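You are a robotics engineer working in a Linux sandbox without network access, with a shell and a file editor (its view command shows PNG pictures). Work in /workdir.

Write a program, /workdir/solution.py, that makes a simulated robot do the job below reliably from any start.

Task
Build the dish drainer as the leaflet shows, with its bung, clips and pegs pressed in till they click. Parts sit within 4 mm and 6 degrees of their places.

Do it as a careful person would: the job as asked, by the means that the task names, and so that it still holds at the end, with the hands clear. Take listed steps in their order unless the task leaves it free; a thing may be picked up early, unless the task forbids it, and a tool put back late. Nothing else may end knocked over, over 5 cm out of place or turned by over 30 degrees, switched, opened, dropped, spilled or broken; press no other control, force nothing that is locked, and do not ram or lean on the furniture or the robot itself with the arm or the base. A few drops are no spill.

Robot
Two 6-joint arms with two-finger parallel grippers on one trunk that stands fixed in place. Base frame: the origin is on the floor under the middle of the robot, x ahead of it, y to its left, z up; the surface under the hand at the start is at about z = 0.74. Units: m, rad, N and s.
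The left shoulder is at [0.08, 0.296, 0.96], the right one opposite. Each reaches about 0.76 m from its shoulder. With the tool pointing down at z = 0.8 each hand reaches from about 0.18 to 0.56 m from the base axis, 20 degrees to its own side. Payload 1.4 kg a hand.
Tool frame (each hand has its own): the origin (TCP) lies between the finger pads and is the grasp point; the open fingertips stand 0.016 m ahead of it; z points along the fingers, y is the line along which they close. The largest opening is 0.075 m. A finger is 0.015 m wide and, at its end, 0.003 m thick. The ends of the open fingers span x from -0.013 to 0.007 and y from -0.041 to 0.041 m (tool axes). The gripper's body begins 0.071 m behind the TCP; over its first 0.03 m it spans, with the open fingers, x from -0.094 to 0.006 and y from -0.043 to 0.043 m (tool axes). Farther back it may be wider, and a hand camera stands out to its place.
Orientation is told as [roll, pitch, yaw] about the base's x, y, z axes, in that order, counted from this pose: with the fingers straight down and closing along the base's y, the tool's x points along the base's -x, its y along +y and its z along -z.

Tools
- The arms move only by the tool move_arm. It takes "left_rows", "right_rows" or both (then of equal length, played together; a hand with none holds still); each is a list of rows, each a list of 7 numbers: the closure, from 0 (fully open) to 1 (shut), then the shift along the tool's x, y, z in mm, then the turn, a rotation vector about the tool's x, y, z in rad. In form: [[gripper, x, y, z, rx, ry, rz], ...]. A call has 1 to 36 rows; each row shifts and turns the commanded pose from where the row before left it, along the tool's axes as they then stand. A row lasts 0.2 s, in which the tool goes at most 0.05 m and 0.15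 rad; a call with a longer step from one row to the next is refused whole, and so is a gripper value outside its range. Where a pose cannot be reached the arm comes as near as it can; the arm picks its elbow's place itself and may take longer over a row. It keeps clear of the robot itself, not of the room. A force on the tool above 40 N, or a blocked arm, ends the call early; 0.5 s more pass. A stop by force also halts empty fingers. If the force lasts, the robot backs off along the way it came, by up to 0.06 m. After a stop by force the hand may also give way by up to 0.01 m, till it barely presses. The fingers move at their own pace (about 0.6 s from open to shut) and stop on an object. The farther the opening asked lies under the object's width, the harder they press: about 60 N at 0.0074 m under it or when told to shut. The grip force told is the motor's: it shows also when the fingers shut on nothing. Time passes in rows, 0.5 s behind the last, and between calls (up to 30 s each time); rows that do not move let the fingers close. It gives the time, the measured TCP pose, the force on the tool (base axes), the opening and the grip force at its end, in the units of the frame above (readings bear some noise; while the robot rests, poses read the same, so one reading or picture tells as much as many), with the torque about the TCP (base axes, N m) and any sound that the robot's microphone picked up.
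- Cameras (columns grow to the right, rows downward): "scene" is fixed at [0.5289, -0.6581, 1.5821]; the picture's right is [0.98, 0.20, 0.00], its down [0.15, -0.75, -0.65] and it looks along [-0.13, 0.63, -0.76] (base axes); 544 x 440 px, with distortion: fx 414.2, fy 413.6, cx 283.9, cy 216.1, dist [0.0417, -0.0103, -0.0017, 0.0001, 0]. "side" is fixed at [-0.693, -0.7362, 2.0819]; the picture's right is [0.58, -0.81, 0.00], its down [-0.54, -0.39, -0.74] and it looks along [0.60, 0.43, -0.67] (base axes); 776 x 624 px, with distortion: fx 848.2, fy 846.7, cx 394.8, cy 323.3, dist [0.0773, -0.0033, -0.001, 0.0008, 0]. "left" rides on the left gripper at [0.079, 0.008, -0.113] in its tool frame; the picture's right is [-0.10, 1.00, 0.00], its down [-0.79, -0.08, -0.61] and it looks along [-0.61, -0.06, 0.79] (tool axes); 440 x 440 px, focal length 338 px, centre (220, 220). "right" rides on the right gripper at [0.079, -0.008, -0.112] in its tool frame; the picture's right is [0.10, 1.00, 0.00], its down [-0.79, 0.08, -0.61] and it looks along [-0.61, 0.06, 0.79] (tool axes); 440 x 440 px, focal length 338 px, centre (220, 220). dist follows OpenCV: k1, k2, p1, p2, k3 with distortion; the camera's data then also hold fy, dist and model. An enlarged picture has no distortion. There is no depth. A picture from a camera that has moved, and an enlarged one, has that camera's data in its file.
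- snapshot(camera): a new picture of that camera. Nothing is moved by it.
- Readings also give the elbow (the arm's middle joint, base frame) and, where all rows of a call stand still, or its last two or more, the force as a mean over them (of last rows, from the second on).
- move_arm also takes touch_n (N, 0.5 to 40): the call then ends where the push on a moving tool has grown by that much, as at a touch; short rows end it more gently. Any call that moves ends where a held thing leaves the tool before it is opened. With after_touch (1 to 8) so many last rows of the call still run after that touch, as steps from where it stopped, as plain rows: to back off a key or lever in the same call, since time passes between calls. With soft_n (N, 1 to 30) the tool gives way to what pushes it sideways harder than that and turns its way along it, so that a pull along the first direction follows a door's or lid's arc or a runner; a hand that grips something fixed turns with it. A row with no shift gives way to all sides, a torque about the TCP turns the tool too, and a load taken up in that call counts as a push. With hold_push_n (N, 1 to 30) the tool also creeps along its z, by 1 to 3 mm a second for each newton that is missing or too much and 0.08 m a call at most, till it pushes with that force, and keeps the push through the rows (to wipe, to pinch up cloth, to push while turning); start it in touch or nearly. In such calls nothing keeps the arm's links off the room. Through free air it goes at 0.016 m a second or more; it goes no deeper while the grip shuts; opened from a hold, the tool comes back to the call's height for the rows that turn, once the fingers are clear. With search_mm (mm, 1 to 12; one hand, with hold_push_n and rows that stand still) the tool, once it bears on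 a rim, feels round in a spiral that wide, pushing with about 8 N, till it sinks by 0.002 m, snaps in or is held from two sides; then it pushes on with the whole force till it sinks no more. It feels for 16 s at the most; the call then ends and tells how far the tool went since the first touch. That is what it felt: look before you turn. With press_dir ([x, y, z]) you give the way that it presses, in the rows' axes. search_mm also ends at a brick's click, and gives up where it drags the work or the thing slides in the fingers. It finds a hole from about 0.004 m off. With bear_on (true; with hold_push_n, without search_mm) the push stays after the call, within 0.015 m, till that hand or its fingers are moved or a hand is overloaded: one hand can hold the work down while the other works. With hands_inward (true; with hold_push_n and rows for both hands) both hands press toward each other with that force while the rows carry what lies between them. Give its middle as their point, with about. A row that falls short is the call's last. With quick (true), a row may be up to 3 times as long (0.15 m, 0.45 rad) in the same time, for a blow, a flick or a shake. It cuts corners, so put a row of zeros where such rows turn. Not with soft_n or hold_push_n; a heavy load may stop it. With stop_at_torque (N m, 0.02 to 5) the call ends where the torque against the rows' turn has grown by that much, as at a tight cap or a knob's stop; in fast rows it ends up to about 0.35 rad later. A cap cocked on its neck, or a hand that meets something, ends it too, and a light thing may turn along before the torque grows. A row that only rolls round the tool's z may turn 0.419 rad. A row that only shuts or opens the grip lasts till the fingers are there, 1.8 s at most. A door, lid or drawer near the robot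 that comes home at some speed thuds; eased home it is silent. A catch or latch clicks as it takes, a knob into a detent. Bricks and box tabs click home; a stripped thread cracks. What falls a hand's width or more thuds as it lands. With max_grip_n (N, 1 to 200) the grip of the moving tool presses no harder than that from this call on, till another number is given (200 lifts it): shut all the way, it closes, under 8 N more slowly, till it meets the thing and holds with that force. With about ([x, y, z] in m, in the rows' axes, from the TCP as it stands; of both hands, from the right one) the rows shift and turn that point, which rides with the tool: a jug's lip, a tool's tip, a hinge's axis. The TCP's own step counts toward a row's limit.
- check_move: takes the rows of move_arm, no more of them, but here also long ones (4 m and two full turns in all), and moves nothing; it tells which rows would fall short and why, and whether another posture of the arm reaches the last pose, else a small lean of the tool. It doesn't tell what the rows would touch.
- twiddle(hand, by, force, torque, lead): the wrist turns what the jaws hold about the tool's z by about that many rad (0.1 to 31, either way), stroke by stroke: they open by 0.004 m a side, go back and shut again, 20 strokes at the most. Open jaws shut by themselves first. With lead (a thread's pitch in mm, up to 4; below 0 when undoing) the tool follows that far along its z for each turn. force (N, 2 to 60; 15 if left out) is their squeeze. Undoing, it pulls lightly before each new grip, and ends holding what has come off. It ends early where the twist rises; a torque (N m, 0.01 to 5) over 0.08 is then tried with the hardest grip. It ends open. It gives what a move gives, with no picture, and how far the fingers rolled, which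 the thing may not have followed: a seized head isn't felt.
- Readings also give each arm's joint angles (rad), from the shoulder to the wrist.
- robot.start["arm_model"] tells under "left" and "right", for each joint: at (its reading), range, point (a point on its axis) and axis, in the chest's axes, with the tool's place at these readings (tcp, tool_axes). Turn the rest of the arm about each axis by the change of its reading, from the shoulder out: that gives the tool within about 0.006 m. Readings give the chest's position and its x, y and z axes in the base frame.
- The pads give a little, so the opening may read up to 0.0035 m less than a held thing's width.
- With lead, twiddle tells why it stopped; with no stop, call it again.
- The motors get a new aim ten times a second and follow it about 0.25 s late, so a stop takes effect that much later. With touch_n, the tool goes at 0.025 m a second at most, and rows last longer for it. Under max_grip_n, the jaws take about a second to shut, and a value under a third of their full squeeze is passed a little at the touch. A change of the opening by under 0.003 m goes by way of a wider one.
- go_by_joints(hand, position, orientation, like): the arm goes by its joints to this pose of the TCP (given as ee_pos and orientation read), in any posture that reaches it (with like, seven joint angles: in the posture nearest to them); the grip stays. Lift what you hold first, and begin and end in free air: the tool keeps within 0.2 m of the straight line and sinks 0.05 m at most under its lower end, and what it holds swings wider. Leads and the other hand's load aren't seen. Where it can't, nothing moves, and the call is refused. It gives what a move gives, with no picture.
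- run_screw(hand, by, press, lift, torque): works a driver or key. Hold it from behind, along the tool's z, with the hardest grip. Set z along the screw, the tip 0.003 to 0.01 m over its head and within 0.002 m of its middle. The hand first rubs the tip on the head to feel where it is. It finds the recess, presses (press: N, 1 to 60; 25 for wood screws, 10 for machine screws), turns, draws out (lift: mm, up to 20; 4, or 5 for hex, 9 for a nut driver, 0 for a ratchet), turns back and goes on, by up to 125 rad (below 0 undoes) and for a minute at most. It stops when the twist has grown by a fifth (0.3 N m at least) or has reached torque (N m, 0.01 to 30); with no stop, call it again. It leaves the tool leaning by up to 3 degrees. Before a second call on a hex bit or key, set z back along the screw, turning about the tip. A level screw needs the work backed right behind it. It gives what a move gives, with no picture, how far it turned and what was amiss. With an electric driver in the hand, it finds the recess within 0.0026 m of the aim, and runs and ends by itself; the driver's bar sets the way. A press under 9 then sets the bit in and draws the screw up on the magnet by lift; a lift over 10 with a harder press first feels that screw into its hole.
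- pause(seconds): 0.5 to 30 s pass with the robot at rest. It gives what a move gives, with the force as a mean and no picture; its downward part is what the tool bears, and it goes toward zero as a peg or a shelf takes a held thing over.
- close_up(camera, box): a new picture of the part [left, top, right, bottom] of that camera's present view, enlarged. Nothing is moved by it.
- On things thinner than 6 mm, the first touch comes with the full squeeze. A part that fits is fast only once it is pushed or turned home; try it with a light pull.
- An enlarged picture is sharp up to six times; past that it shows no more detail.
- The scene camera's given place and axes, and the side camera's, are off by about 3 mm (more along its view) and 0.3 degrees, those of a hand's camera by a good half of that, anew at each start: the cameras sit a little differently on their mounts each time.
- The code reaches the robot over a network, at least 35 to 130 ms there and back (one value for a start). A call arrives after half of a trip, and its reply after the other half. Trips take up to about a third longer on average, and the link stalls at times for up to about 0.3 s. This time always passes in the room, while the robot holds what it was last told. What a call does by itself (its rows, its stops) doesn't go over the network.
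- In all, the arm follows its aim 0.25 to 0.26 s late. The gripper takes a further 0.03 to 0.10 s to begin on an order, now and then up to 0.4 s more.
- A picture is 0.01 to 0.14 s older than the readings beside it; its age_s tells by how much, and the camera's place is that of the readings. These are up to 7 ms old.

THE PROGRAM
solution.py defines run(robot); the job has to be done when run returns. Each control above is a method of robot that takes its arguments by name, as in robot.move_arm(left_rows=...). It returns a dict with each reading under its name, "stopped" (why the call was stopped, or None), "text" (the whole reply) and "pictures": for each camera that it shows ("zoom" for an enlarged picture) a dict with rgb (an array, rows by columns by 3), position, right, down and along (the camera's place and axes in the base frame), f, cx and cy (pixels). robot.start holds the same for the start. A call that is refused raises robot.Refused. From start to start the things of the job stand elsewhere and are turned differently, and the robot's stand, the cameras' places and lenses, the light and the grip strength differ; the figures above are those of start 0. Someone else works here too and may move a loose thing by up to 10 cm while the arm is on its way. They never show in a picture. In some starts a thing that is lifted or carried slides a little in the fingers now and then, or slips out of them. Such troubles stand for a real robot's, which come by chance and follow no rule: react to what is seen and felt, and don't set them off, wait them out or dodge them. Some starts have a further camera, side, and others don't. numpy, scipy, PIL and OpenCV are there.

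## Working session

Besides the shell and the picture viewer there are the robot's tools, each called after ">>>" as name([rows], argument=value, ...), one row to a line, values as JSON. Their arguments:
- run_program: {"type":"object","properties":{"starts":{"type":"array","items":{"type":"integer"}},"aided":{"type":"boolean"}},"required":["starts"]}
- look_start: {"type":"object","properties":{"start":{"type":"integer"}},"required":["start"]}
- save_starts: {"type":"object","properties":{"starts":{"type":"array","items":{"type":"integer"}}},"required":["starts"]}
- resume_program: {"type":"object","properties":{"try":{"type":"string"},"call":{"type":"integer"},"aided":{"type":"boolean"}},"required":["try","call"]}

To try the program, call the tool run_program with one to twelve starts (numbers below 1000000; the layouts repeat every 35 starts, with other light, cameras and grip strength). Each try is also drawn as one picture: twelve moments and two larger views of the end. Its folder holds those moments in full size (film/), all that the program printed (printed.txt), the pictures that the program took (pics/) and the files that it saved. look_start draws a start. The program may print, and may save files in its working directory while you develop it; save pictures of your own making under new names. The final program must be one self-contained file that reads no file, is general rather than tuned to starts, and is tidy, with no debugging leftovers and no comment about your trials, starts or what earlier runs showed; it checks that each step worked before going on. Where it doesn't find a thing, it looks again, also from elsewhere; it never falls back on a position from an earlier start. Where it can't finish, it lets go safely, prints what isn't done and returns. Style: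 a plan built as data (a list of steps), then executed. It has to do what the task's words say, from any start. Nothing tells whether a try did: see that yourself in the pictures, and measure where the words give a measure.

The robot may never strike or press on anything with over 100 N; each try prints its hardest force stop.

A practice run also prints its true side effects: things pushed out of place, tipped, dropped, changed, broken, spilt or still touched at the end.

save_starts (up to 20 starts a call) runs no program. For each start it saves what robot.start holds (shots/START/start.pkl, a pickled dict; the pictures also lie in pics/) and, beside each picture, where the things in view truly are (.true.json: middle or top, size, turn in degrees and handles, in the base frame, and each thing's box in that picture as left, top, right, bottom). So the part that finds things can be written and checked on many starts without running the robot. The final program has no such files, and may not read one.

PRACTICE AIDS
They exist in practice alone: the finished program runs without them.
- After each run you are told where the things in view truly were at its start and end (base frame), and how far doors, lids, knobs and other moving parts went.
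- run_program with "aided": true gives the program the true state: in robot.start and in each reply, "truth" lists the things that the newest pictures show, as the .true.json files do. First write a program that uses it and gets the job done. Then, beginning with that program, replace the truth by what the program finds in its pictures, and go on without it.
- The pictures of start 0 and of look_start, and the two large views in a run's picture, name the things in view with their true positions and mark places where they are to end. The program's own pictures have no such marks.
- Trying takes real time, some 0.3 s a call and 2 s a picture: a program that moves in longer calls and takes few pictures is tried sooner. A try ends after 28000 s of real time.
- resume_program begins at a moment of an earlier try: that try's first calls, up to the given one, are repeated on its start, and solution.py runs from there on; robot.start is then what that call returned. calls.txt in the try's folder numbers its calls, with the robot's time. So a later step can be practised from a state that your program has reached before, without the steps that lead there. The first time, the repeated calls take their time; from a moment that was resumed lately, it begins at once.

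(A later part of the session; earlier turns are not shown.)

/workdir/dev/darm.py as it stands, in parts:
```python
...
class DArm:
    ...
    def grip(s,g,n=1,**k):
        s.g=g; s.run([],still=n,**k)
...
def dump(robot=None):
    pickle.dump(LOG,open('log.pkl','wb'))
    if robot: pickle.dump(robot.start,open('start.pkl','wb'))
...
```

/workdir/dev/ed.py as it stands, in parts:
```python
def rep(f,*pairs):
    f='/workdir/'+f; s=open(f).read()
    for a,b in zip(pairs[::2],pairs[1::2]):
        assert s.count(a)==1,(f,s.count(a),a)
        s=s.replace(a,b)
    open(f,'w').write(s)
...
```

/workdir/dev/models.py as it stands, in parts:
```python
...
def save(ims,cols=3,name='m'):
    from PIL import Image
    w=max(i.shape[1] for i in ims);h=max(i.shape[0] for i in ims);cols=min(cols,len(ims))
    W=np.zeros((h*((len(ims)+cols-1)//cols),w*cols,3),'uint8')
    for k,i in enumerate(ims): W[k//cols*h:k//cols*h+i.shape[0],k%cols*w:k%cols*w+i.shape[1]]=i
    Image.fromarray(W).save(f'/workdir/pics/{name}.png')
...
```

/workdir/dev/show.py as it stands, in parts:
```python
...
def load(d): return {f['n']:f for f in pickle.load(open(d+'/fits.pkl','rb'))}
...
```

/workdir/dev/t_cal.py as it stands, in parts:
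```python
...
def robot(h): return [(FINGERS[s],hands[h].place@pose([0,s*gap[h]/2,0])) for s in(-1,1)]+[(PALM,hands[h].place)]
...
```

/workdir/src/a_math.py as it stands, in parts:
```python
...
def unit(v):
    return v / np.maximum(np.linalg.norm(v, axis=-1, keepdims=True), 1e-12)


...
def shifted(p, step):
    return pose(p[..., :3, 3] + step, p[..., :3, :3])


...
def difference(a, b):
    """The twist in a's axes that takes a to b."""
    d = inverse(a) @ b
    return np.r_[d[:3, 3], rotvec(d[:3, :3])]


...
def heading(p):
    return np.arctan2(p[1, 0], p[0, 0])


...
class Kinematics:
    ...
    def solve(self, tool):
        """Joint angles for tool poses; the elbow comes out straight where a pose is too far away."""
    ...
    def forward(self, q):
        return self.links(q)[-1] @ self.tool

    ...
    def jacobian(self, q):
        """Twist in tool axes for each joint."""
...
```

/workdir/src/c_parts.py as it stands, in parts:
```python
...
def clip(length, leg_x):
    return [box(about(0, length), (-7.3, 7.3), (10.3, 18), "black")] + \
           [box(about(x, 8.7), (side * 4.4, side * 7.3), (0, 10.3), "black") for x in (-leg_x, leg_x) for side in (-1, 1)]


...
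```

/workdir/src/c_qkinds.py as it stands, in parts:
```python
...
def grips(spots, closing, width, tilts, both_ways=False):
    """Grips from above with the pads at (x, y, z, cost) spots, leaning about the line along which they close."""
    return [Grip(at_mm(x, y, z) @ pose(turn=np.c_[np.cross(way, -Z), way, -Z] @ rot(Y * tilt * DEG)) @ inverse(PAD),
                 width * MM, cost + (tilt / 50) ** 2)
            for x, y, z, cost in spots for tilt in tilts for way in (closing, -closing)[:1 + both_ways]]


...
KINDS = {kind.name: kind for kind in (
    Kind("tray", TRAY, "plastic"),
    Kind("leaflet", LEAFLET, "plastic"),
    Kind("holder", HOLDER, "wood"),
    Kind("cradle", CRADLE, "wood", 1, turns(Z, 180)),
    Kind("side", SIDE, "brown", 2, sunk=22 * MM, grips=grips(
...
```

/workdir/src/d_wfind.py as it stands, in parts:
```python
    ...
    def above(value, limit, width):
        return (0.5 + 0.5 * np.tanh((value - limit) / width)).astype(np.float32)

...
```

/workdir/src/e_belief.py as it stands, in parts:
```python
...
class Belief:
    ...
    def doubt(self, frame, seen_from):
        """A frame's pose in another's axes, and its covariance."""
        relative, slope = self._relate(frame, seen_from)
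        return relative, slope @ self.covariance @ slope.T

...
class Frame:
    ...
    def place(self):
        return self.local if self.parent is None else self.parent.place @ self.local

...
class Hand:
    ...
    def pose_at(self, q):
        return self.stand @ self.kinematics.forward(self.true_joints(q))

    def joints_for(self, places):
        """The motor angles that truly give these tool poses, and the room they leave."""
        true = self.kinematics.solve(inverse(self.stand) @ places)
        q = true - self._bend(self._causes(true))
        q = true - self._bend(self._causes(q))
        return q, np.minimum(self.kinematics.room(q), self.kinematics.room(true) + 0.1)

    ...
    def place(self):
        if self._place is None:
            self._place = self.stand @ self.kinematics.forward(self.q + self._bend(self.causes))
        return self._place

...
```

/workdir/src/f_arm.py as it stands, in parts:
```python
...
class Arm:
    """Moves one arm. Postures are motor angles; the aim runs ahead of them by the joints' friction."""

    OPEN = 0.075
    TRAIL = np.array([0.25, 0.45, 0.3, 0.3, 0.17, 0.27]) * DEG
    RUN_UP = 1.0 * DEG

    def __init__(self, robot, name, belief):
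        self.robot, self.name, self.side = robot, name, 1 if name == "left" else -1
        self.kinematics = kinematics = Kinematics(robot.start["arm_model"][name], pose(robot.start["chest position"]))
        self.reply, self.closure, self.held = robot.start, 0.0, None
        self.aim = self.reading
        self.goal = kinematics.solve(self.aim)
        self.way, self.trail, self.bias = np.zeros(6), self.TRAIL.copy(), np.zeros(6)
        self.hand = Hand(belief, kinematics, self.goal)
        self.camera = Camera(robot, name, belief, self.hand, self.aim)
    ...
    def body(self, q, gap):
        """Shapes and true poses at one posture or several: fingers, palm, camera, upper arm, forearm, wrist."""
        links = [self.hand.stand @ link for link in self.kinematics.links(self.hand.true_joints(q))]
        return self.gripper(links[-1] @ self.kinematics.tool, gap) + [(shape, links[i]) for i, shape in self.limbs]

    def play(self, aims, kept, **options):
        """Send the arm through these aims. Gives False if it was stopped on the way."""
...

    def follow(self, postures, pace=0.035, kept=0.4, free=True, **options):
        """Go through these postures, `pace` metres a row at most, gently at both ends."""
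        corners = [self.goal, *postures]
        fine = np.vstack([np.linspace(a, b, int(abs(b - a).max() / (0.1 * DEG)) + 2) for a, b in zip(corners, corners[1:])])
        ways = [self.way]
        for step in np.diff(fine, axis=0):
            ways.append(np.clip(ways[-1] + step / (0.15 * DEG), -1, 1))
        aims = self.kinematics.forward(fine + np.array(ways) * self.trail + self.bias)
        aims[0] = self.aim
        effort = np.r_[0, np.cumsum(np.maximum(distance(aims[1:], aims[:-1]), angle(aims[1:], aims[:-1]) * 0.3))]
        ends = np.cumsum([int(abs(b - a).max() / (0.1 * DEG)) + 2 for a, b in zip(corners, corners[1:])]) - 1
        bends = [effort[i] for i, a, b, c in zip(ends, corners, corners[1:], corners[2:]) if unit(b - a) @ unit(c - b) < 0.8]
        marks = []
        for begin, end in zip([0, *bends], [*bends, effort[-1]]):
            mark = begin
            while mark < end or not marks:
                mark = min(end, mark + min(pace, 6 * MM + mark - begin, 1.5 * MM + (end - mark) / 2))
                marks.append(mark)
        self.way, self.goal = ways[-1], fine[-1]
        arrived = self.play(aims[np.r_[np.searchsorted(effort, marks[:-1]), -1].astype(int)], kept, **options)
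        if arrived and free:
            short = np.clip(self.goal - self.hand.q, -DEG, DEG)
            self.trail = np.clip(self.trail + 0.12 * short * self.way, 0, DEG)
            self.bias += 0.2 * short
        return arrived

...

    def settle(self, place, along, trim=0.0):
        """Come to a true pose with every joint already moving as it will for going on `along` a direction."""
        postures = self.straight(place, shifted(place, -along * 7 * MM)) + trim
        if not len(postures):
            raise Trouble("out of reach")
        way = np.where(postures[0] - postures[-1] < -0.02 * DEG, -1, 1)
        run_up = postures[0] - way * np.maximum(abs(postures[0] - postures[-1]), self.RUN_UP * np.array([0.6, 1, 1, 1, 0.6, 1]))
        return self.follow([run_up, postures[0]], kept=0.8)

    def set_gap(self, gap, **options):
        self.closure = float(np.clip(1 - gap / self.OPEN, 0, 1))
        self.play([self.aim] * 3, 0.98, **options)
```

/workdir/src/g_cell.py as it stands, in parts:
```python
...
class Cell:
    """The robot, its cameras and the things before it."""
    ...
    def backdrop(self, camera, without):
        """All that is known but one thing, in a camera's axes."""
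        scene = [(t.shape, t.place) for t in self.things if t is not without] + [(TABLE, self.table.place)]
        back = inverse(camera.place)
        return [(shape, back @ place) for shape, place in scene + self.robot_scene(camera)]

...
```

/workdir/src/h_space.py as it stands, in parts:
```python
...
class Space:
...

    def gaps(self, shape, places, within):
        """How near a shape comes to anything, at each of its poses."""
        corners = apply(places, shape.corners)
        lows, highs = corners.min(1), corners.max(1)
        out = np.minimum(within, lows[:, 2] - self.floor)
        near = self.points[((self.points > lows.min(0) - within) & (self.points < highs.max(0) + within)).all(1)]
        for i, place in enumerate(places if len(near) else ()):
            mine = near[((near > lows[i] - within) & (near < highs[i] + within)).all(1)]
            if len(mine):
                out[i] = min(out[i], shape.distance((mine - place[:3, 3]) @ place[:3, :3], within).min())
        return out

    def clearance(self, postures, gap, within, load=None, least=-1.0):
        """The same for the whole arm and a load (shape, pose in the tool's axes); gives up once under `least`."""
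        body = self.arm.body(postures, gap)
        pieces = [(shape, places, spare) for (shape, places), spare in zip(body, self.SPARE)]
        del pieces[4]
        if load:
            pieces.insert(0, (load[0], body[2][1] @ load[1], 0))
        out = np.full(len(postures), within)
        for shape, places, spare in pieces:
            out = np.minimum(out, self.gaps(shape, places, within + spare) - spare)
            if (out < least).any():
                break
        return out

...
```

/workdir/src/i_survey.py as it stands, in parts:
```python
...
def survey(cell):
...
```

```bash
cd /workdir && cat src/i_survey.py solution.py dev/devrun.py dev/show.py dev/cmp.py dev/ed.py dev/tr.py dev/lib.py
```

```text
# ---------------------------------------------------------------- getting to know the workplace

def travel(cell, arm, goal):
    load = arm.held and (arm.held.shape, arm.held.local)
    if not arm.follow(Space(cell, arm).route(goal, arm.gap, load)):
        raise Trouble("the %s arm was stopped on its way" % arm.name)


def park(cell, arm):
    """Fold an arm back, to where it hides least of the table from the scene camera."""
    lens = cell.cameras[0].lens
    spots = np.array([(x, y, TABLE_Z) for x in np.arange(0.2, 0.65, 0.04) for y in np.arange(-0.4, 0.55, 0.04)])
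    pixels, back = lens.project(apply(inverse(lens.place), spots)), inverse(lens.place)
    postures = np.array([[arm.side * swivel * DEG, -0.55, 1.95, 1.35, np.pi / 2, 0] for swivel in (5, 30, 55, 80)])
    free = Space(cell, arm).clearance(postures, arm.OPEN, 0.04)
    costs = [(lens.cast([(shape, back @ place) for shape, place in arm.body(q, arm.OPEN)], pixels)[0] >= 0).sum()
             + 4 * abs(q[0]) + 1e5 * (0.04 - clear) for q, clear in zip(postures, free)]
    goal = postures[np.argmin(costs)]
    if abs(goal - arm.goal).max() > 0.01:
        travel(cell, arm, goal)


def viewpoint(cell, arm, target, unlike=(), lowest=0.9):
    """A posture from which the hand's camera sees a point past the fingers, as unlike some others as may be."""
    count, mount = 600, arm.camera.local
    turn = Rotation.from_euler("zyx", cell.random.uniform(-1, 1, (count, 3)) * [2, 0.7, 0.7]).as_matrix() @ FINGERS_DOWN
    sight = mount[:3, 3] + (mount[:3, :3] @ unit(Z - 0.3 * Y)) * cell.random.uniform(0.24, 0.36, (count, 1))
    places = pose(target - (turn @ sight[..., None])[..., 0], turn)
    postures, room = arm.hand.joints_for(places)
    postures = postures[(room > 0.12) & (places[:, 2, 3] > lowest) & (places[:, 0, 3] > 0.28 - 0.1 * (target[0] < 0.35))]
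    novelty = np.minimum.reduce([np.linalg.norm(postures - q, axis=1) for q in unlike] + [np.full(len(postures), 1.3)])
    space = Space(cell, arm)
    for q in postures[np.argsort(0.25 * np.linalg.norm(postures - arm.goal, axis=1) - novelty)][:60]:
        if space.clearance(q[None], arm.gap, 0.05)[0] > 0.045:
            return q
    return None


def calibrate(cell, arm):
    """Look at the tray and its neighbours from several postures, to learn where the hand truly is."""
    used, successes = [], 0
    near = min((cell.holder, cell.cradle), key=lambda thing: np.linalg.norm(thing.middle - arm.kinematics.base))
    while successes < 5:
        if len(used) > 10:
            raise Trouble("the %s hand's camera does not make out the tray" % arm.name)
        thing = near if successes == 3 and len(used) < 6 and near.known else cell.tray
        q = viewpoint(cell, arm, thing.middle + Y * arm.side * 0.05 * (thing is cell.tray), used, 0.93 if successes < 2 else 0.87)
        used.append(arm.goal if q is None else q)
        if q is not None:
            travel(cell, arm, q)
            successes += len(cell.look(arm.camera, [thing], tries=8))
            if successes in (1, 4):
                cell.measure_fingers(arm)
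                arm.set_gap(0.03)


def stocked(cell):
    """Where the holder and the cradle keep their parts: kind, fixture and pose on it."""
    return [*(("side", cell.holder, at_mm(0, y, BOARD)) for y in HOLDER_SLOTS),
            *(("peg", cell.holder, at_mm(x, HOLDER_PEG_Y, BOARD)) for x in HOLDER_PEGS),
            ("divider", cell.holder, at_mm(*HOLDER_DIVIDER, BOARD)),
            *(("rod", cell.cradle, at_mm(x, 0, CRADLE_ROD_Z)) for x in range(-120, 121, 40))]


def check_stock(cell, camera):
    """See which of the fixtures' places hold their part."""
    for fixture in (cell.holder, cell.cradle):
        view = camera.shoot(np.vstack([fixture.corners + Z * rise for rise in (0, 0.08)])) if fixture.known else None
        if not view or not cell.measure(camera, view, fixture):
            continue
        for name, owner, local in stocked(cell):
            kind = KINDS[name]
            taken = any(t.known and distance(t.place, fixture.place @ local) < 0.025 for t in cell.stock[name])
            if owner is fixture and cell.missing(kind) and not taken:
                thing = cell.missing(kind)[0]
                thing.reset(fixture, local, spread(np.array([0.8, 6 if name == "rod" else 0.8, 0.5]), np.array([1, 1, 0.5])))
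                thing.known = cell.measure(camera, view, thing)


def zones(cell, middle, size):
    return np.clip(middle[:2] + np.array([[-1], [1]]) * size / 2, cell.extent[0] - 0.04, cell.extent[1] + 0.04)


def search_all(cell, names, spots, size):
    """Look for what is missing with the fixed cameras, then from close by with the hands' cameras."""
    kinds = [KINDS[name] for name in names]
    for camera in cell.cameras:
        for spot in spots:
            cell.find(camera, kinds, zones(cell, spot, size))
    for spot in spots:
        for step in ((-0.1, 0, 0), (0.1, 0, 0)):
            if not any(map(cell.missing, kinds)):
                return
            target = spot + step
            arm = min(cell.arms, key=lambda a: np.linalg.norm(target - a.kinematics.base))
            park(cell, cell.other(arm))
            q = viewpoint(cell, arm, target)
            if q is not None:
                travel(cell, arm, q)
                cell.find(arm.camera, kinds, zones(cell, target, np.minimum(size, 0.6)))


def survey(cell):
    for arm in cell.arms:
        park(cell, arm)
    search_all(cell, ("tray", "leaflet", "holder", "cradle"), [np.array([0.5, 0.05, TABLE_Z])], np.array([0.8, 1.4]))
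    if not cell.tray.known:
        raise Trouble("the tray is nowhere to be seen")
    for camera in cell.cameras:
        cell.look(camera, [cell.tray])
        check_stock(cell, camera)
    for arm in cell.arms:
        calibrate(cell, arm)
        park(cell, arm)
    search_all(cell, ("pot", "bung", "handle clip", "long clip", "rod"),
               [cell.tray.middle + (x, y, 0) for x, y in ((-0.12, 0), (0, -0.36), (-0.02, 0.36))], np.array([0.66, 0.52]))
import sys; sys.path.insert(0,'/workdir/dev')
from devrun import *
@wrap
def run(cell):
    try:
        survey(cell)
        arm=cell.arms[1]; used=[]
        for k in range(3):
            q=viewpoint(cell,arm,cell.stock['peg'][1].middle,used,.88); used.append(q); travel(cell,arm,q)
            cell.look(arm.camera,[cell.holder]+cell.stock['peg']+cell.stock['side']+cell.stock['divider'],cell.holder.corners+Z*.04)
    finally: report(cell); say(cell.extent.ravel())
import lib
from lib import *
from models import draw
import traceback
from PIL import Image
G=lib.__dict__
STATE=dict(n=0,calls=0,truth={},fits=[])
def tag(thing): return thing.kind.name.replace(' ','_')+str(STATE['cell'].stock[thing.kind.name].index(thing))
def say(*a): print('[%d]'%STATE['calls'],*a,file=STATE['log'],flush=True)
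class Spy:
    def __init__(s,robot): s._r=robot; s.start=robot.start; s.Refused=robot.Refused
    def __getattr__(s,name):
        f=getattr(s._r,name)
        def call(**k):
            r=f(**k); STATE['calls']+=1
            if r.get('truth'): STATE['truth']=r['truth']
            if name=='move_arm':
                odd=[l for l in r['text'].split('\n') if l and not l.startswith(('left_','right_','chest','clock')) and 'joints allow' not in l]
                if odd: say('   >>',[o.replace('the force on the tool changed by as much as was asked; the commanded pose now lies on the row\'s line, as far along as the tool got','touch') for o in odd])
            return r
        return call
_fit=Cell.fit
def fit(self,camera,view,thing,*a,**k):
    rel,cov=self.belief.doubt(thing,camera); f=_fit(self,camera,view,thing,*a,**k); STATE['n']+=1; n=STATE['n']
    d=difference(rel,f.place)
    if VERB: say('  fit',n,camera.name,tag(thing),'%.2f'%f.score,f.count,'sur %.1f'%f.surprise,(d[:3]*1e3).round(1),(d[3:]/DEG).round(1))
    oth=[(s.__dict__.setdefault('label',None),p) for s,p in self.backdrop(camera,thing)]
    if not hasattr(view,'id'):
        view.id=n; Image.fromarray(np.clip(view.image,0,255).astype('uint8')).save('v/%04d.png'%n,compress_level=1)
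    STATE['fits'].append(dict(n=n,call=STATE['calls'],view=view.id,f=view.f,centre=view.centre,cam=camera.name,camplace=camera.place,kind=thing.kind.name,tag=tag(thing),rel=rel,cov=cov,place=f.place,score=f.score,others=oth,held=isinstance(thing.parent,Hand),fitted=thing.fitted))
    return f
Cell.fit=fit
_like=Cell.likeness
def like(self,*a):
    r=_like(self,*a); say('     likeness %.2f'%r); return r
Cell.likeness=like
for _k,_v in list(G.items()):
    if isinstance(_v,Shape): _v.label=_k
for _s in (-1,1): FINGERS[_s].label=_s
VERB=True
def report(cell):
    for t in cell.things:
        say(tag(t),(t.middle*1e3).round(1),'yaw %.1f'%(heading(t.place)/DEG),'tilt %.1f'%(np.arccos(min(1,t.place[2,2]))/DEG))
    say('missing',[tag(t) for g in cell.stock.values() for t in g if not t.known])
def wrap(body):
    def run(robot):
        os.makedirs('v',exist_ok=True); STATE['log']=open('log.txt','w'); t0=time.time()
        cell=STATE['cell']=Cell(Spy(robot))
        try: body(cell)
        except Exception: traceback.print_exc(file=STATE['log']); print(traceback.format_exc()[-300:])
        pickle.dump(STATE['fits'],open('fits.pkl','wb'))
        pickle.dump(dict(start={k:v for k,v in robot.start.items()},things=[(t.kind.name,t.place) for t in cell.things],room=[p for s,p in cell.room],
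            hands=[(a.hand.errors,a.hand.foot.local) for a in cell.arms]),open('cell.pkl','wb'))
        say('real time %.0f cpu %.0f'%(time.time()-t0,time.process_time()))
    return run
"""show.py RUN cols scale n n n : overlays of logged fits"""
from lib import *
from models import draw,save
from PIL import Image
import lib
def rundir(r): return sorted(glob.glob('/workdir/runs/%s*'%(r if r!='last' else '')))[-1]
def load(d): return {f['n']:f for f in pickle.load(open(d+'/fits.pkl','rb'))}
def viewof(d,f): return View(np.array(Image.open(d+'/v/%04d.png'%f['view'])).astype(np.float32),f['f'],f['centre'],f['camplace'])
def others(f): return [(FINGERS[l] if l in(-1,1) else lib.__dict__[l],p) for l,p in f['others'] if l is not None]
if __name__=='__main__':
    d=rundir(sys.argv[1]); F=load(d); ims=[]; sc=float(sys.argv[3])
    for n in sys.argv[4:]:
        f=F[int(n.rstrip('r'))]; v=viewof(d,f); sh=KINDS[f['kind']].shape
        img=cv2.resize((255*(v.image/255)**.75).astype('uint8'),None,fx=sc,fy=sc,interpolation=cv2.INTER_AREA if sc<1 else cv2.INTER_CUBIC)
        if not n.endswith('r'): draw(v,[(sh,f['place'])]+others(f),img=img,scale=sc,most=700)
        cv2.putText(img,'%s %s %.2f'%(n,f['tag'],f['score']),(4,14),0,.45,(255,255,0)); ims.append(img)
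    save(ims,int(sys.argv[2]))
from tr import *
M={'rack side':'side','rack rod':'rod','cutlery pot':'pot','pot divider':'divider','drain bung':'bung','long clip':'long clip','handle clip':'handle clip'}
for d in sorted(glob.glob('/workdir/runs/*'))[-int(sys.argv[1]):]:
    n=int(d.split('start')[-1])%35; C=pickle.load(open(d+'/cell.pkl','rb')); T=truth(n)
    E=[(k,apply(p,KINDS[k].shape.middle[None])[0]) for k,p in C['things'] if k in M.values()]
    D=[]
    for k,p in E:
        c=[t[3] for t in T if M[t[0]]==k]
        D.append(min((p-x for x in c),key=np.linalg.norm) if c else np.zeros(3))
    m=np.median(D,0); L=open(d+'/log.txt').read().strip().split('\n')
    print(d[-12:],'gauge',(m*1e3).round(1),'odd',[(k,((x-m)*1e3).round().tolist()) for (k,p),x in zip(E,D) if np.linalg.norm(x-m)>.004],[l for l in L if 'missing' in l],L[-1])
def rep(f,*pairs):
    f='/workdir/'+f; s=open(f).read()
    for a,b in zip(pairs[::2],pairs[1::2]):
        assert s.count(a)==1,(f,s.count(a),a)
        s=s.replace(a,b)
    open(f,'w').write(s)
def between(f,a,b,new):
    f='/workdir/'+f; s=open(f).read(); i=s.index(a); j=s.index(b,i+1) if b else len(s)
    open(f,'w').write(s[:i]+new+s[j:])
from lib import *
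from models import draw,save,seen,flat
KS={'rack side':(SIDE,90,60),'rack rod':(ROD,90,0),'cutlery pot':(POT,90,42.5),'pot divider':(DIVIDER,90,50),'drain bung':(BUNG,0,12),'long clip':(LONG_CLIP,90,9),'handle clip':(HANDLE_CLIP,90,25)}
def truth(n):
    out=[]
    for f in glob.glob(f'/workdir/shots/{n}/pics/*.true.json'):
        for t in json.load(open(f))['things']:
            if any(o[0]==t['name'] and np.linalg.norm(o[3]-t['centre'])<.002 for o in out): continue
            s,dy,dz=KS[t['name']]
            out.append((t['name'],s,flat(*(np.array(t['centre'])-Z*dz*MM),t['yaw']+dy),np.array(t['centre'])))
    return out
def start(n): return pickle.load(open(f'/workdir/shots/{n}/start.pkl','rb'))
import glob,pickle,sys,time,json,os
_src=os.environ.get('SRC','/workdir/src')
for _f in sorted(glob.glob(_src+'/*.py')):
    exec(compile(open(_f).read(),_f,'exec'),globals())
np.set_printoptions(precision=4,suppress=True,linewidth=170)
```

View /workdir/start0/pics/000_scene.png

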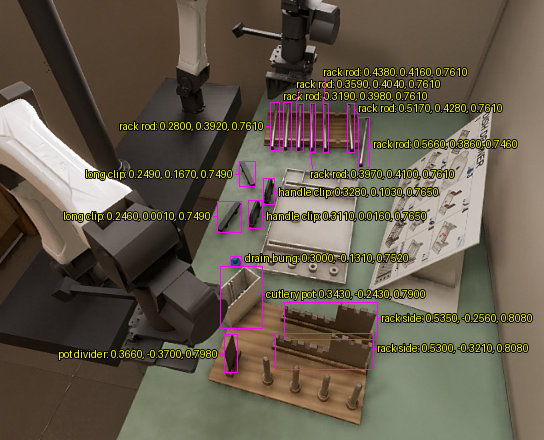

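```bash
cd /workdir && sed -n 1,200p dev/models.py | grep -n "^def \|^class " ; grep -v " fit " runs/009_start0/log.txt | tail -40; cat runs/009_start0/calls.txt | wc -l; tail -3 runs/009_start0/calls.txt | cut -c1-200
```

```text
2:def tray_shape(rim=11.5,rim_t=2.5,floor=4,slot_y=105,slot_l=182,slot_w=9,slot_t=3.5,slot_h=26,sock_y=-148,sock_p=50,sock_h=18,sock_d=20,sock_i=10,bung_x=-45,bung_y=0,bung_h=10,bung_d=30,bung_i=17,pock_y=149,pock_l=98,pock_w=48,pock_t=2.5,pock_h=13,W=210,L=350):
10:def draw(view,scene,col=(255,0,255),img=None,scale=1,most=1500):
15:def save(ims,cols=3,name='m'):
21:def seen(view,world): 
24:def bundle(fn,obs,free,P=None,iters=5,sig=1.0):
50:def finger(sg,gap,xe=5,tip_x=-6,tip_t=3,knee_z=-5,knee_t=8,knee_x=-27,knee_i=.7,base_z=-52,base_t=28,base_x=-74,base_i=2.5,ridge_x=-30,tip_z=16,xe2=5):
56:def grip_body(gap,sg):
59:def bundle2(fn,obs,free,P=None,iters=5,sig=1.0,reach=7):
89:def bright(v,g=.6):
91:def comb(x0,x1,notches,w,z0,z1,ch,t,col):
97:def side_shape(t=8,L=180,H=120,low=46,lowb=35,highb=109,hx=19,n0=-75,np_=25,h0=33,hp=23.5,w=11,ch=1.5):
99:def peg_shape(d=12,H=100,cd=16,c0=12,c1=16,tip=4,tipd=7,sd=8):
101:def holder_shape(x0=-197,x1=103,y0=-102,y1=86,t=8,sl=182,sw=9.5,st=4.5,sh=22,py=-70,pp=55,pd=22,ph=20,dx=-160,dy=-60,dl=41,dw=4.5,dh=22,dt=4,sy=65):
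107:def pot_shape(L=96,W=46,H=85,t=2,fl=2,rg=4,rw=3,rd=4,rh=80):
112:def bung_shape(D=26,f0=7,f1=10,kd=12,H=24,sd=16,ch=1):
114:def rod_shape(L=231,d=10,cd=13,cl=5):
116:def clip_solids(L,W,leg,top,lx,lw,lg,lo):
118:def long_shape(L=104,W=15,leg=10,top=18,lx=25,lw=9,lg=9,lo=15):
120:def handle_shape(L=72,W=15,leg=10,top=18,lx=12,lw=9,lg=9,lo=15,hd=10,hx=29,hz=45,hr=12):
127:def cradle_shape(L=290,W=170,t=8,ry=75,rw=10,rl=290,rb=16,rt=24,w=11):
133:def flat(x,y,z,yaw): return pose([x,y,z],rot(Z*yaw*DEG))
75
73 95.5 s snapshot
74 95.8 s close_up
75 96.4 s close_upgrep: runs/009_start0/log.txt: No such file or directory
```

```bash
cd /workdir && cat > src/j_grasp.py <<'EOF'

# ---------------------------------------------------------------- choosing how to take hold

def approach(tool):
    """The way in for open fingers: as near to straight down as passes between them."""
    return unit(-Z + tool[:3, 1] * tool[2, 1])


@dataclass
class Hold:
    arm: Arm
    grip: Grip
    twin: np.ndarray
    opening: float
    cost: float

    def tool(self, place):
        return place @ self.twin @ self.grip.place


class Access:
    """The ways in which one arm can hold a kind of thing at one pose, coming and going from above."""

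    HOVER = 45 * MM

    def __init__(self, space, kind, place, grips=None, rise=None):
        self.space, self.kind, self.place, self.grips = space, kind, place, grips or kind.grips
        self.tools = place @ kind.twins @ np.array([grip.place for grip in self.grips])[:, None]
        self.rise, tools = max(kind.sunk + 20 * MM, self.HOVER) if rise is None else rise, self.tools.reshape(-1, 4, 4)
        usable = (tools[:, 2, 2] < -0.2) & (abs(tools[:, 2, 1]) < 0.6)
        room = np.zeros(len(tools))
        if usable.any():
            room[usable] = np.minimum(*(space.arm.hand.joints_for(shifted(tools[usable], Z * z))[1] for z in (-5 * MM, self.rise)))
        costs = 1.5 * (1 + tools[:, 2, 2]) + 3 * tools[:, 2, 1] ** 2 + (0.2 / np.maximum(room, 0.01)) ** 2
        self.costs = np.where(room > 0.07, costs, np.inf).reshape(len(self.grips), -1)
        self.bounds, self.holds = self.costs.min(1), {}

    def hold(self, g):
        """The cheapest hold with one of the grips that keeps clear of everything, or None."""
        if g not in self.holds:
            self.holds[g], tried = None, 0
            for t in np.argsort(self.costs[g])[:14]:
                if self.costs[g, t] < (self.holds[g].cost if self.holds[g] else np.inf):
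                    found = self._check(self.grips[g], self.kind.twins[t], self.costs[g, t])
                    self.holds[g] = min(filter(None, (found, self.holds[g])), key=lambda hold: hold.cost, default=None)
            self.bounds[g] = self.holds[g].cost if self.holds[g] else np.inf
        return self.holds[g]

    def _check(self, grip, twin, cost):
        arm, tool = self.space.arm, self.place @ twin @ grip.place
        way = [-approach(tool) * back for back in (0, 12 * MM, 28 * MM, self.HOVER)] + [Z * self.rise]
        postures, room = arm.hand.joints_for(shifted(np.array([tool] * len(way)), np.array(way)))
        found = []
        for spare in (10 * MM, 5.5 * MM) if room.min() > 0.05 else ():
            opening = grip.width + 2 * spare
            clear = self.space.clearance(postures, opening, 12 * MM, least=2 * MM, tips=1.5 * MM).min()
            if clear > 2 * MM:
                found.append(Hold(arm, grip, twin, opening, cost + (3 * MM / clear) ** 2 + (2.5 * MM / spare) ** 2))
            if clear > 7 * MM or clear < -6 * MM:
                break
        return min(found, key=lambda hold: hold.cost, default=None)


def cheapest(*accesses):
    """One grip that suits all these accesses: its cost and the hold for each, or None."""
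    own, best = np.array([grip.cost for grip in accesses[0].grips]), None
    for g in np.argsort(own + sum(access.bounds for access in accesses)):
        holds = []
        for access in accesses:
            if own[g] + sum(a.bounds[g] for a in accesses) < (best[0] if best else np.inf):
                holds.append(access.hold(g))
        if len(holds) == len(accesses) and all(holds):
            cost = own[g] + sum(hold.cost for hold in holds)
            best = (cost, *holds) if not best or cost < best[0] else best
    return best
EOF
cat > /tmp/e.py <<'EOF'
import sys; sys.path.insert(0,'/workdir/dev')
from ed import *
rep('src/h_space.py','''    def gaps(self, shape, places, within):''','''    def gaps(self, shape, places, within, tips=0.0):''',
'''lows[:, 2] - self.floor)''','''(lows[:, 2] - self.floor + tips) * (1 + 2 * (tips > 0)))''',
'''load=None, least=-1.0):''','''load=None, least=-1.0, tips=0.0):''',
'''self.gaps(shape, places, within + spare) - spare)''','''self.gaps(shape, places, within + spare, tips * (shape in FINGERS.values())) - spare)''')
rep('src/c_qkinds.py','width * MM, cost + (tilt / 50) ** 2)','width * MM, cost)')
rep('src/f_arm.py','free=True, **options):','learn=0.2, **options):',
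'''        if arrived and free:
            short = np.clip(self.goal - self.hand.q, -DEG, DEG)
            self.trail = np.clip(self.trail + 0.12 * short * self.way, 0, DEG)
            self.bias += 0.2 * short
''','''        if arrived and learn:
            short = np.clip(self.goal - self.hand.q, -DEG, DEG)
            self.trail = np.clip(self.trail + 0.12 * short * self.way, 0, DEG)
            self.bias += learn * short
''',
'def settle(self, place, along, trim=0.0):','def settle(self, place, along):',
'-along * 7 * MM)) + trim','-along * 7 * MM))',
'[run_up, postures[0]], kept=0.8)','[run_up, postures[0]], kept=0.8, learn=0.6)',
'''    def set_gap(''','''    def push(self, force, rows=6, **options):
        """Move the aims on from the goal by as much as makes the soft joints press with a force (base axes)."""
        start = self.kinematics.solve(self.aim)
        torque = self.kinematics.jacobian(self.goal)[:3].T @ (force @ self.hand.pose_at(self.goal)[:3, :3])
        end = self.goal + self.way * self.trail + self.bias + torque * self.GIVE
        return self.play(self.kinematics.forward(np.linspace(start, end, rows + 1)[1:]), 0.9, **options)

    def set_gap(''',
'''    RUN_UP = 1.0 * DEG
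''','''    RUN_UP = 1.0 * DEG
    GIVE = 1 / np.array([80, 80, 80, 10, 10, 10])  # rad per N m
''')
EOF
python3 /tmp/e.py
cat > dev/devrun.py <<'EOF'
import lib
from lib import *
from models import draw
import traceback,io
from PIL import Image
G=lib.__dict__
STATE=dict(n=0,calls=0,truth={},fits=[],verb=True)
def tag(thing): return thing.kind.name.replace(' ','_')+str(STATE['cell'].stock[thing.kind.name].index(thing))
def say(*a): print('[%d]'%STATE['calls'],*a,file=STATE['log'],flush=True)
G['say']=say; G['tag']=tag; G['print']=say
def tw(d): return '%s %s'%((d[:3]*1e3).round(1),(d[3:]/DEG).round(1))
G['tw']=tw
class Spy:
    def __init__(s,robot): s._r=robot; s.start=robot.start; s.Refused=robot.Refused
    def __getattr__(s,name):
        f=getattr(s._r,name)
        def call(**k):
            r=f(**k); STATE['calls']+=1
            if r.get('truth'): STATE['truth']=r['truth']
            if name=='move_arm':
                odd=[l for l in r['text'].split('\n') if l and not l.startswith(('left_','right_','chest','clock')) and 'joints allow' not in l]
                if odd: say('   >>',[o.replace('the force on the tool changed by as much as was asked; the commanded pose now lies on the row\'s line, as far along as the tool got','touch') for o in odd])
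            return r
        return call
_fit=Cell.fit
def fit(self,camera,view,thing,*a,**k):
    rel,cov=self.belief.doubt(thing,camera); f=_fit(self,camera,view,thing,*a,**k); STATE['n']+=1; n=STATE['n']
    d=difference(rel,f.place)
    say('  fit',n,camera.name,tag(thing),'%.2f'%f.score,f.count,'sur %.1f'%f.surprise,tw(d))
    oth=[(s.__dict__.setdefault('label',None),p) for s,p in self.backdrop(camera,thing)]
    if not hasattr(view,'id'):
        view.id='%s/v/%04d.jpg'%(os.getcwd(),n); view.id='v/%04d.png'%n; Image.fromarray(np.clip(view.image,0,255).astype('uint8')).save(view.id,compress_level=1); view.id=n
    STATE['fits'].append(dict(n=n,call=STATE['calls'],view=view.id,f=view.f,centre=view.centre,cam=camera.name,camplace=camera.place,kind=thing.kind.name,tag=tag(thing),rel=rel,cov=cov,place=f.place,score=f.score,others=oth,held=isinstance(thing.parent,Hand),fitted=thing.fitted))
    return f
Cell.fit=fit
_like=Cell.likeness
def like(self,*a):
    r=_like(self,*a); say('     likeness %.2f'%r); return r
Cell.likeness=like
for _k,_v in list(G.items()):
    if isinstance(_v,Shape): _v.label=_k
for _s in (-1,1): FINGERS[_s].label=_s
class P(pickle.Pickler):
    def persistent_id(s,o):
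        if isinstance(o,Spy): return ('robot',0)
        if isinstance(o,Kind): return ('kind',o.name)
        if isinstance(o,Shape) and getattr(o,'label',None) is not None: return ('shape',o.label)
class U(pickle.Unpickler):
    def persistent_load(s,i):
        return STATE.get('robot') if i[0]=='robot' else KINDS[i[1]] if i[0]=='kind' else FINGERS[i[1]] if i[1] in (-1,1) else G[i[1]]
def checkpoint(cell,note=''):
    P(open('ck%04d.pkl'%STATE['calls'],'wb')).dump((cell,STATE['n'])); say('CHECKPOINT',note)
G['checkpoint']=checkpoint
def restore(run,call):
    d=sorted(glob.glob('/workdir/runs/%s*'%run))[-1]
    cell,STATE['n']=U(open(d+'/ck%04d.pkl'%call,'rb')).load(); STATE['calls']=call; STATE['cell']=cell
    return cell
def report(cell):
    for t in cell.things:
        say(tag(t),(t.middle*1e3).round(1),'yaw %.1f'%(heading(t.place)/DEG),'tilt %.1f'%(np.arccos(min(1,t.place[2,2]))/DEG))
    say('missing',[tag(t) for g in cell.stock.values() for t in g if not t.known])
def wrap(body=None,resume=None):
    if body is None: return lambda b: wrap(b,resume)
    def run(robot):
        os.makedirs('v',exist_ok=True); STATE['log']=open('log.txt','w'); t0=time.time()
        STATE['robot']=Spy(robot)
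        cell=STATE['cell']=restore(*resume) if resume else Cell(STATE['robot'])
        try: body(cell)
        except Exception: traceback.print_exc(file=STATE['log']); print(traceback.format_exc()[-300:])
        pickle.dump(STATE['fits'],open('fits.pkl','wb'))
        pickle.dump(dict(things=[(t.kind.name,t.place) for t in cell.things],room=[p for s,p in cell.room],
            hands=[(a.hand.errors,a.hand.foot.local) for a in cell.arms]),open('cell.pkl','wb'))
        checkpoint(cell,'end')
        say('real time %.0f cpu %.0f'%(time.time()-t0,time.process_time()))
    return run
EOF
cat > solution.py <<'EOF'
import sys; sys.path.insert(0,'/workdir/dev')
from devrun import *
@wrap
def run(cell):
    survey(cell); report(cell)
EOF
python3 -c "
import sys; sys.path.insert(0,'dev')
from devrun import *
print('ok')"
```

```text
ok
```

>>> run_program(starts=[0,10,3])

```text
start 0: the program ran to its end; ended at 82 s after 69 calls; force stops 0; side effects: none; picture: runs/011_start0/film.png
truly, at the start (base frame, m): rack side middle [0.535, -0.256, 0.808], turned -94.0 degrees; rack side middle [0.53, -0.321, 0.808], turned -94.0 degrees; rack rod middle [0.28, 0.392, 0.761], turned -81.0 degrees; rack rod middle [0.319, 0.398, 0.761], turned -81.0 degrees; rack rod middle [0.359, 0.404, 0.761], turned -81.0 degrees; rack rod middle [0.397, 0.41, 0.761], turned -81.0 degrees; rack rod middle [0.438, 0.416, 0.761], turned -81.0 degrees; rack rod middle [0.566, 0.386, 0.746], turned -91.0 degrees; rack rod middle [0.517, 0.428, 0.761], turned -81.0 degrees; cutlery pot middle [0.343, -0.243, 0.79], turned -28.0 degrees; pot divider middle [0.366, -0.37, 0.798], turned -94.0 degrees; drain bung middle [0.3, -0.131, 0.752], turned -123.0 degrees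; long clip middle [0.249, 0.167, 0.749], turned 33.0 degrees; handle clip middle [0.328, 0.103, 0.765], turned 0.0 degrees; long clip middle [0.246, 0.001, 0.749], turned -12.0 degrees; handle clip middle [0.311, 0.016, 0.765], turned -3.0 degrees
truly, at the end (base frame, m): rack side middle [0.535, -0.256, 0.808], turned -94.0 degrees; rack side middle [0.53, -0.321, 0.808], turned -94.0 degrees; rack rod middle [0.28, 0.392, 0.761], turned -81.0 degrees; rack rod middle [0.319, 0.398, 0.761], turned -81.0 degrees; rack rod middle [0.359, 0.404, 0.761], turned -81.0 degrees; rack rod middle [0.397, 0.41, 0.761], turned -81.0 degrees; rack rod middle [0.438, 0.416, 0.761], turned -81.0 degrees; rack rod middle [0.566, 0.386, 0.746], turned -91.0 degrees; rack rod middle [0.517, 0.428, 0.761], turned -81.0 degrees; cutlery pot middle [0.343, -0.243, 0.79], turned -28.0 degrees; pot divider middle [0.366, -0.37, 0.798], turned -94.0 degrees; drain bung middle [0.3, -0.131, 0.752], turned -123.0 degrees; long clip middle [0.249, 0.167, 0.749], turned 33.0 degrees; handle clip middle [0.328, 0.103, 0.765], turned 0.0 degrees; long clip middle [0.246, 0.001, 0.749], turned -12.0 degrees; handle clip middle [0.311, 0.016, 0.765], turned -3.0 degrees

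start 10: the program ran to its end; ended at 122 s after 97 calls; force stops 0; side effects: none; picture: runs/011_start10/film.png
truly, at the start (base frame, m): rack side middle [0.549, -0.333, 0.808], turned -106.0 degrees; rack side middle [0.531, -0.395, 0.808], turned -106.0 degrees; rack rod middle [0.282, 0.306, 0.746], turned 105.0 degrees; rack rod middle [0.417, 0.314, 0.761], turned -91.0 degrees; rack rod middle [0.457, 0.313, 0.761], turned -91.0 degrees; rack rod middle [0.495, 0.312, 0.761], turned -91.0 degrees; rack rod middle [0.537, 0.311, 0.761], turned -91.0 degrees; rack rod middle [0.577, 0.31, 0.761], turned -91.0 degrees; rack rod middle [0.617, 0.31, 0.761], turned -91.0 degrees; cutlery pot middle [0.374, -0.335, 0.79], turned 76.0 degrees; pot divider middle [0.361, -0.41, 0.798], turned -106.0 degrees; drain bung middle [0.288, -0.124, 0.752], turned -124.0 degrees; long clip middle [0.307, 0.098, 0.749], turned -122.0 degrees; handle clip middle [0.281, -0.005, 0.765], turned 112.0 degrees; long clip middle [0.345, -0.146, 0.749], turned 171.0 degrees; handle clip middle [0.358, -0.024, 0.765], turned 33.0 degrees
truly, at the end (base frame, m): rack side middle [0.549, -0.333, 0.808], turned -106.0 degrees; rack side middle [0.531, -0.395, 0.808], turned -106.0 degrees; rack rod middle [0.282, 0.306, 0.746], turned 105.0 degrees; rack rod middle [0.417, 0.314, 0.761], turned -91.0 degrees; rack rod middle [0.457, 0.313, 0.761], turned -91.0 degrees; rack rod middle [0.495, 0.312, 0.761], turned -91.0 degrees; rack rod middle [0.537, 0.311, 0.761], turned -91.0 degrees; rack rod middle [0.577, 0.31, 0.761], turned -91.0 degrees; rack rod middle [0.617, 0.31, 0.761], turned -91.0 degrees; cutlery pot middle [0.374, -0.335, 0.79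], turned 76.0 degrees; pot divider middle [0.361, -0.41, 0.798], turned -106.0 degrees; drain bung middle [0.288, -0.124, 0.752], turned -124.0 degrees; long clip middle [0.307, 0.098, 0.749], turned -122.0 degrees; handle clip middle [0.281, -0.005, 0.765], turned 112.0 degrees; long clip middle [0.345, -0.146, 0.749], turned 171.0 degrees; handle clip middle [0.358, -0.024, 0.765], turned 33.0 degrees

start 3: the program ran to its end; ended at 134 s after 100 calls; force stops 0; side effects: none; picture: runs/011_start3/film.png
truly, at the start (base frame, m): rack side middle [0.54, -0.215, 0.808], turned -90.0 degrees; rack side middle [0.54, -0.28, 0.808], turned -90.0 degrees; rack rod middle [0.48, 0.402, 0.761], turned -94.0 degrees; rack rod middle [0.52, 0.4, 0.761], turned -94.0 degrees; rack rod middle [0.56, 0.397, 0.761], turned -94.0 degrees; rack rod middle [0.599, 0.394, 0.761], turned -94.0 degrees; rack rod middle [0.375, 0.373, 0.746], turned 87.0 degrees; rack rod middle [0.68, 0.388, 0.761], turned -94.0 degrees; rack rod middle [0.72, 0.385, 0.761], turned -94.0 degrees; cutlery pot middle [0.362, -0.468, 0.782], turned 21.0 degrees; pot divider middle [0.38, -0.34, 0.798], turned -90.0 degrees; drain bung middle [0.691, -0.279, 0.752], turned -23.0 degrees; long clip middle [0.341, 0.121, 0.749], turned 11.0 degrees; handle clip middle [0.399, 0.096, 0.765], turned 2.0 degrees; long clip middle [0.412, -0.094, 0.749], turned 179.0 degrees; handle clip middle [0.383, 0.002, 0.765], turned 124.0 degrees
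truly, at the end (base frame, m): rack side middle [0.54, -0.215, 0.808], turned -90.0 degrees; rack side middle [0.54, -0.28, 0.808], turned -90.0 degrees; rack rod middle [0.48, 0.402, 0.761], turned -94.0 degrees; rack rod middle [0.52, 0.4, 0.761], turned -94.0 degrees; rack rod middle [0.56, 0.397, 0.761], turned -94.0 degrees; rack rod middle [0.599, 0.394, 0.761], turned -94.0 degrees; rack rod middle [0.375, 0.373, 0.746], turned 87.0 degrees; rack rod middle [0.68, 0.388, 0.761], turned -94.0 degrees; rack rod middle [0.72, 0.385, 0.761], turned -94.0 degrees; cutlery pot middle [0.362, -0.468, 0.782], turned 21.0 degrees; pot divider middle [0.38, -0.34, 0.798], turned -90.0 degrees; drain bung middle [0.691, -0.279, 0.752], turned -23.0 degrees; long clip middle [0.341, 0.121, 0.749], turned 11.0 degrees; handle clip middle [0.399, 0.096, 0.765], turned 2.0 degrees; long clip middle [0.412, -0.094, 0.749], turned 179.0 degrees; handle clip middle [0.383, 0.002, 0.765], turned 124.0 degrees
```

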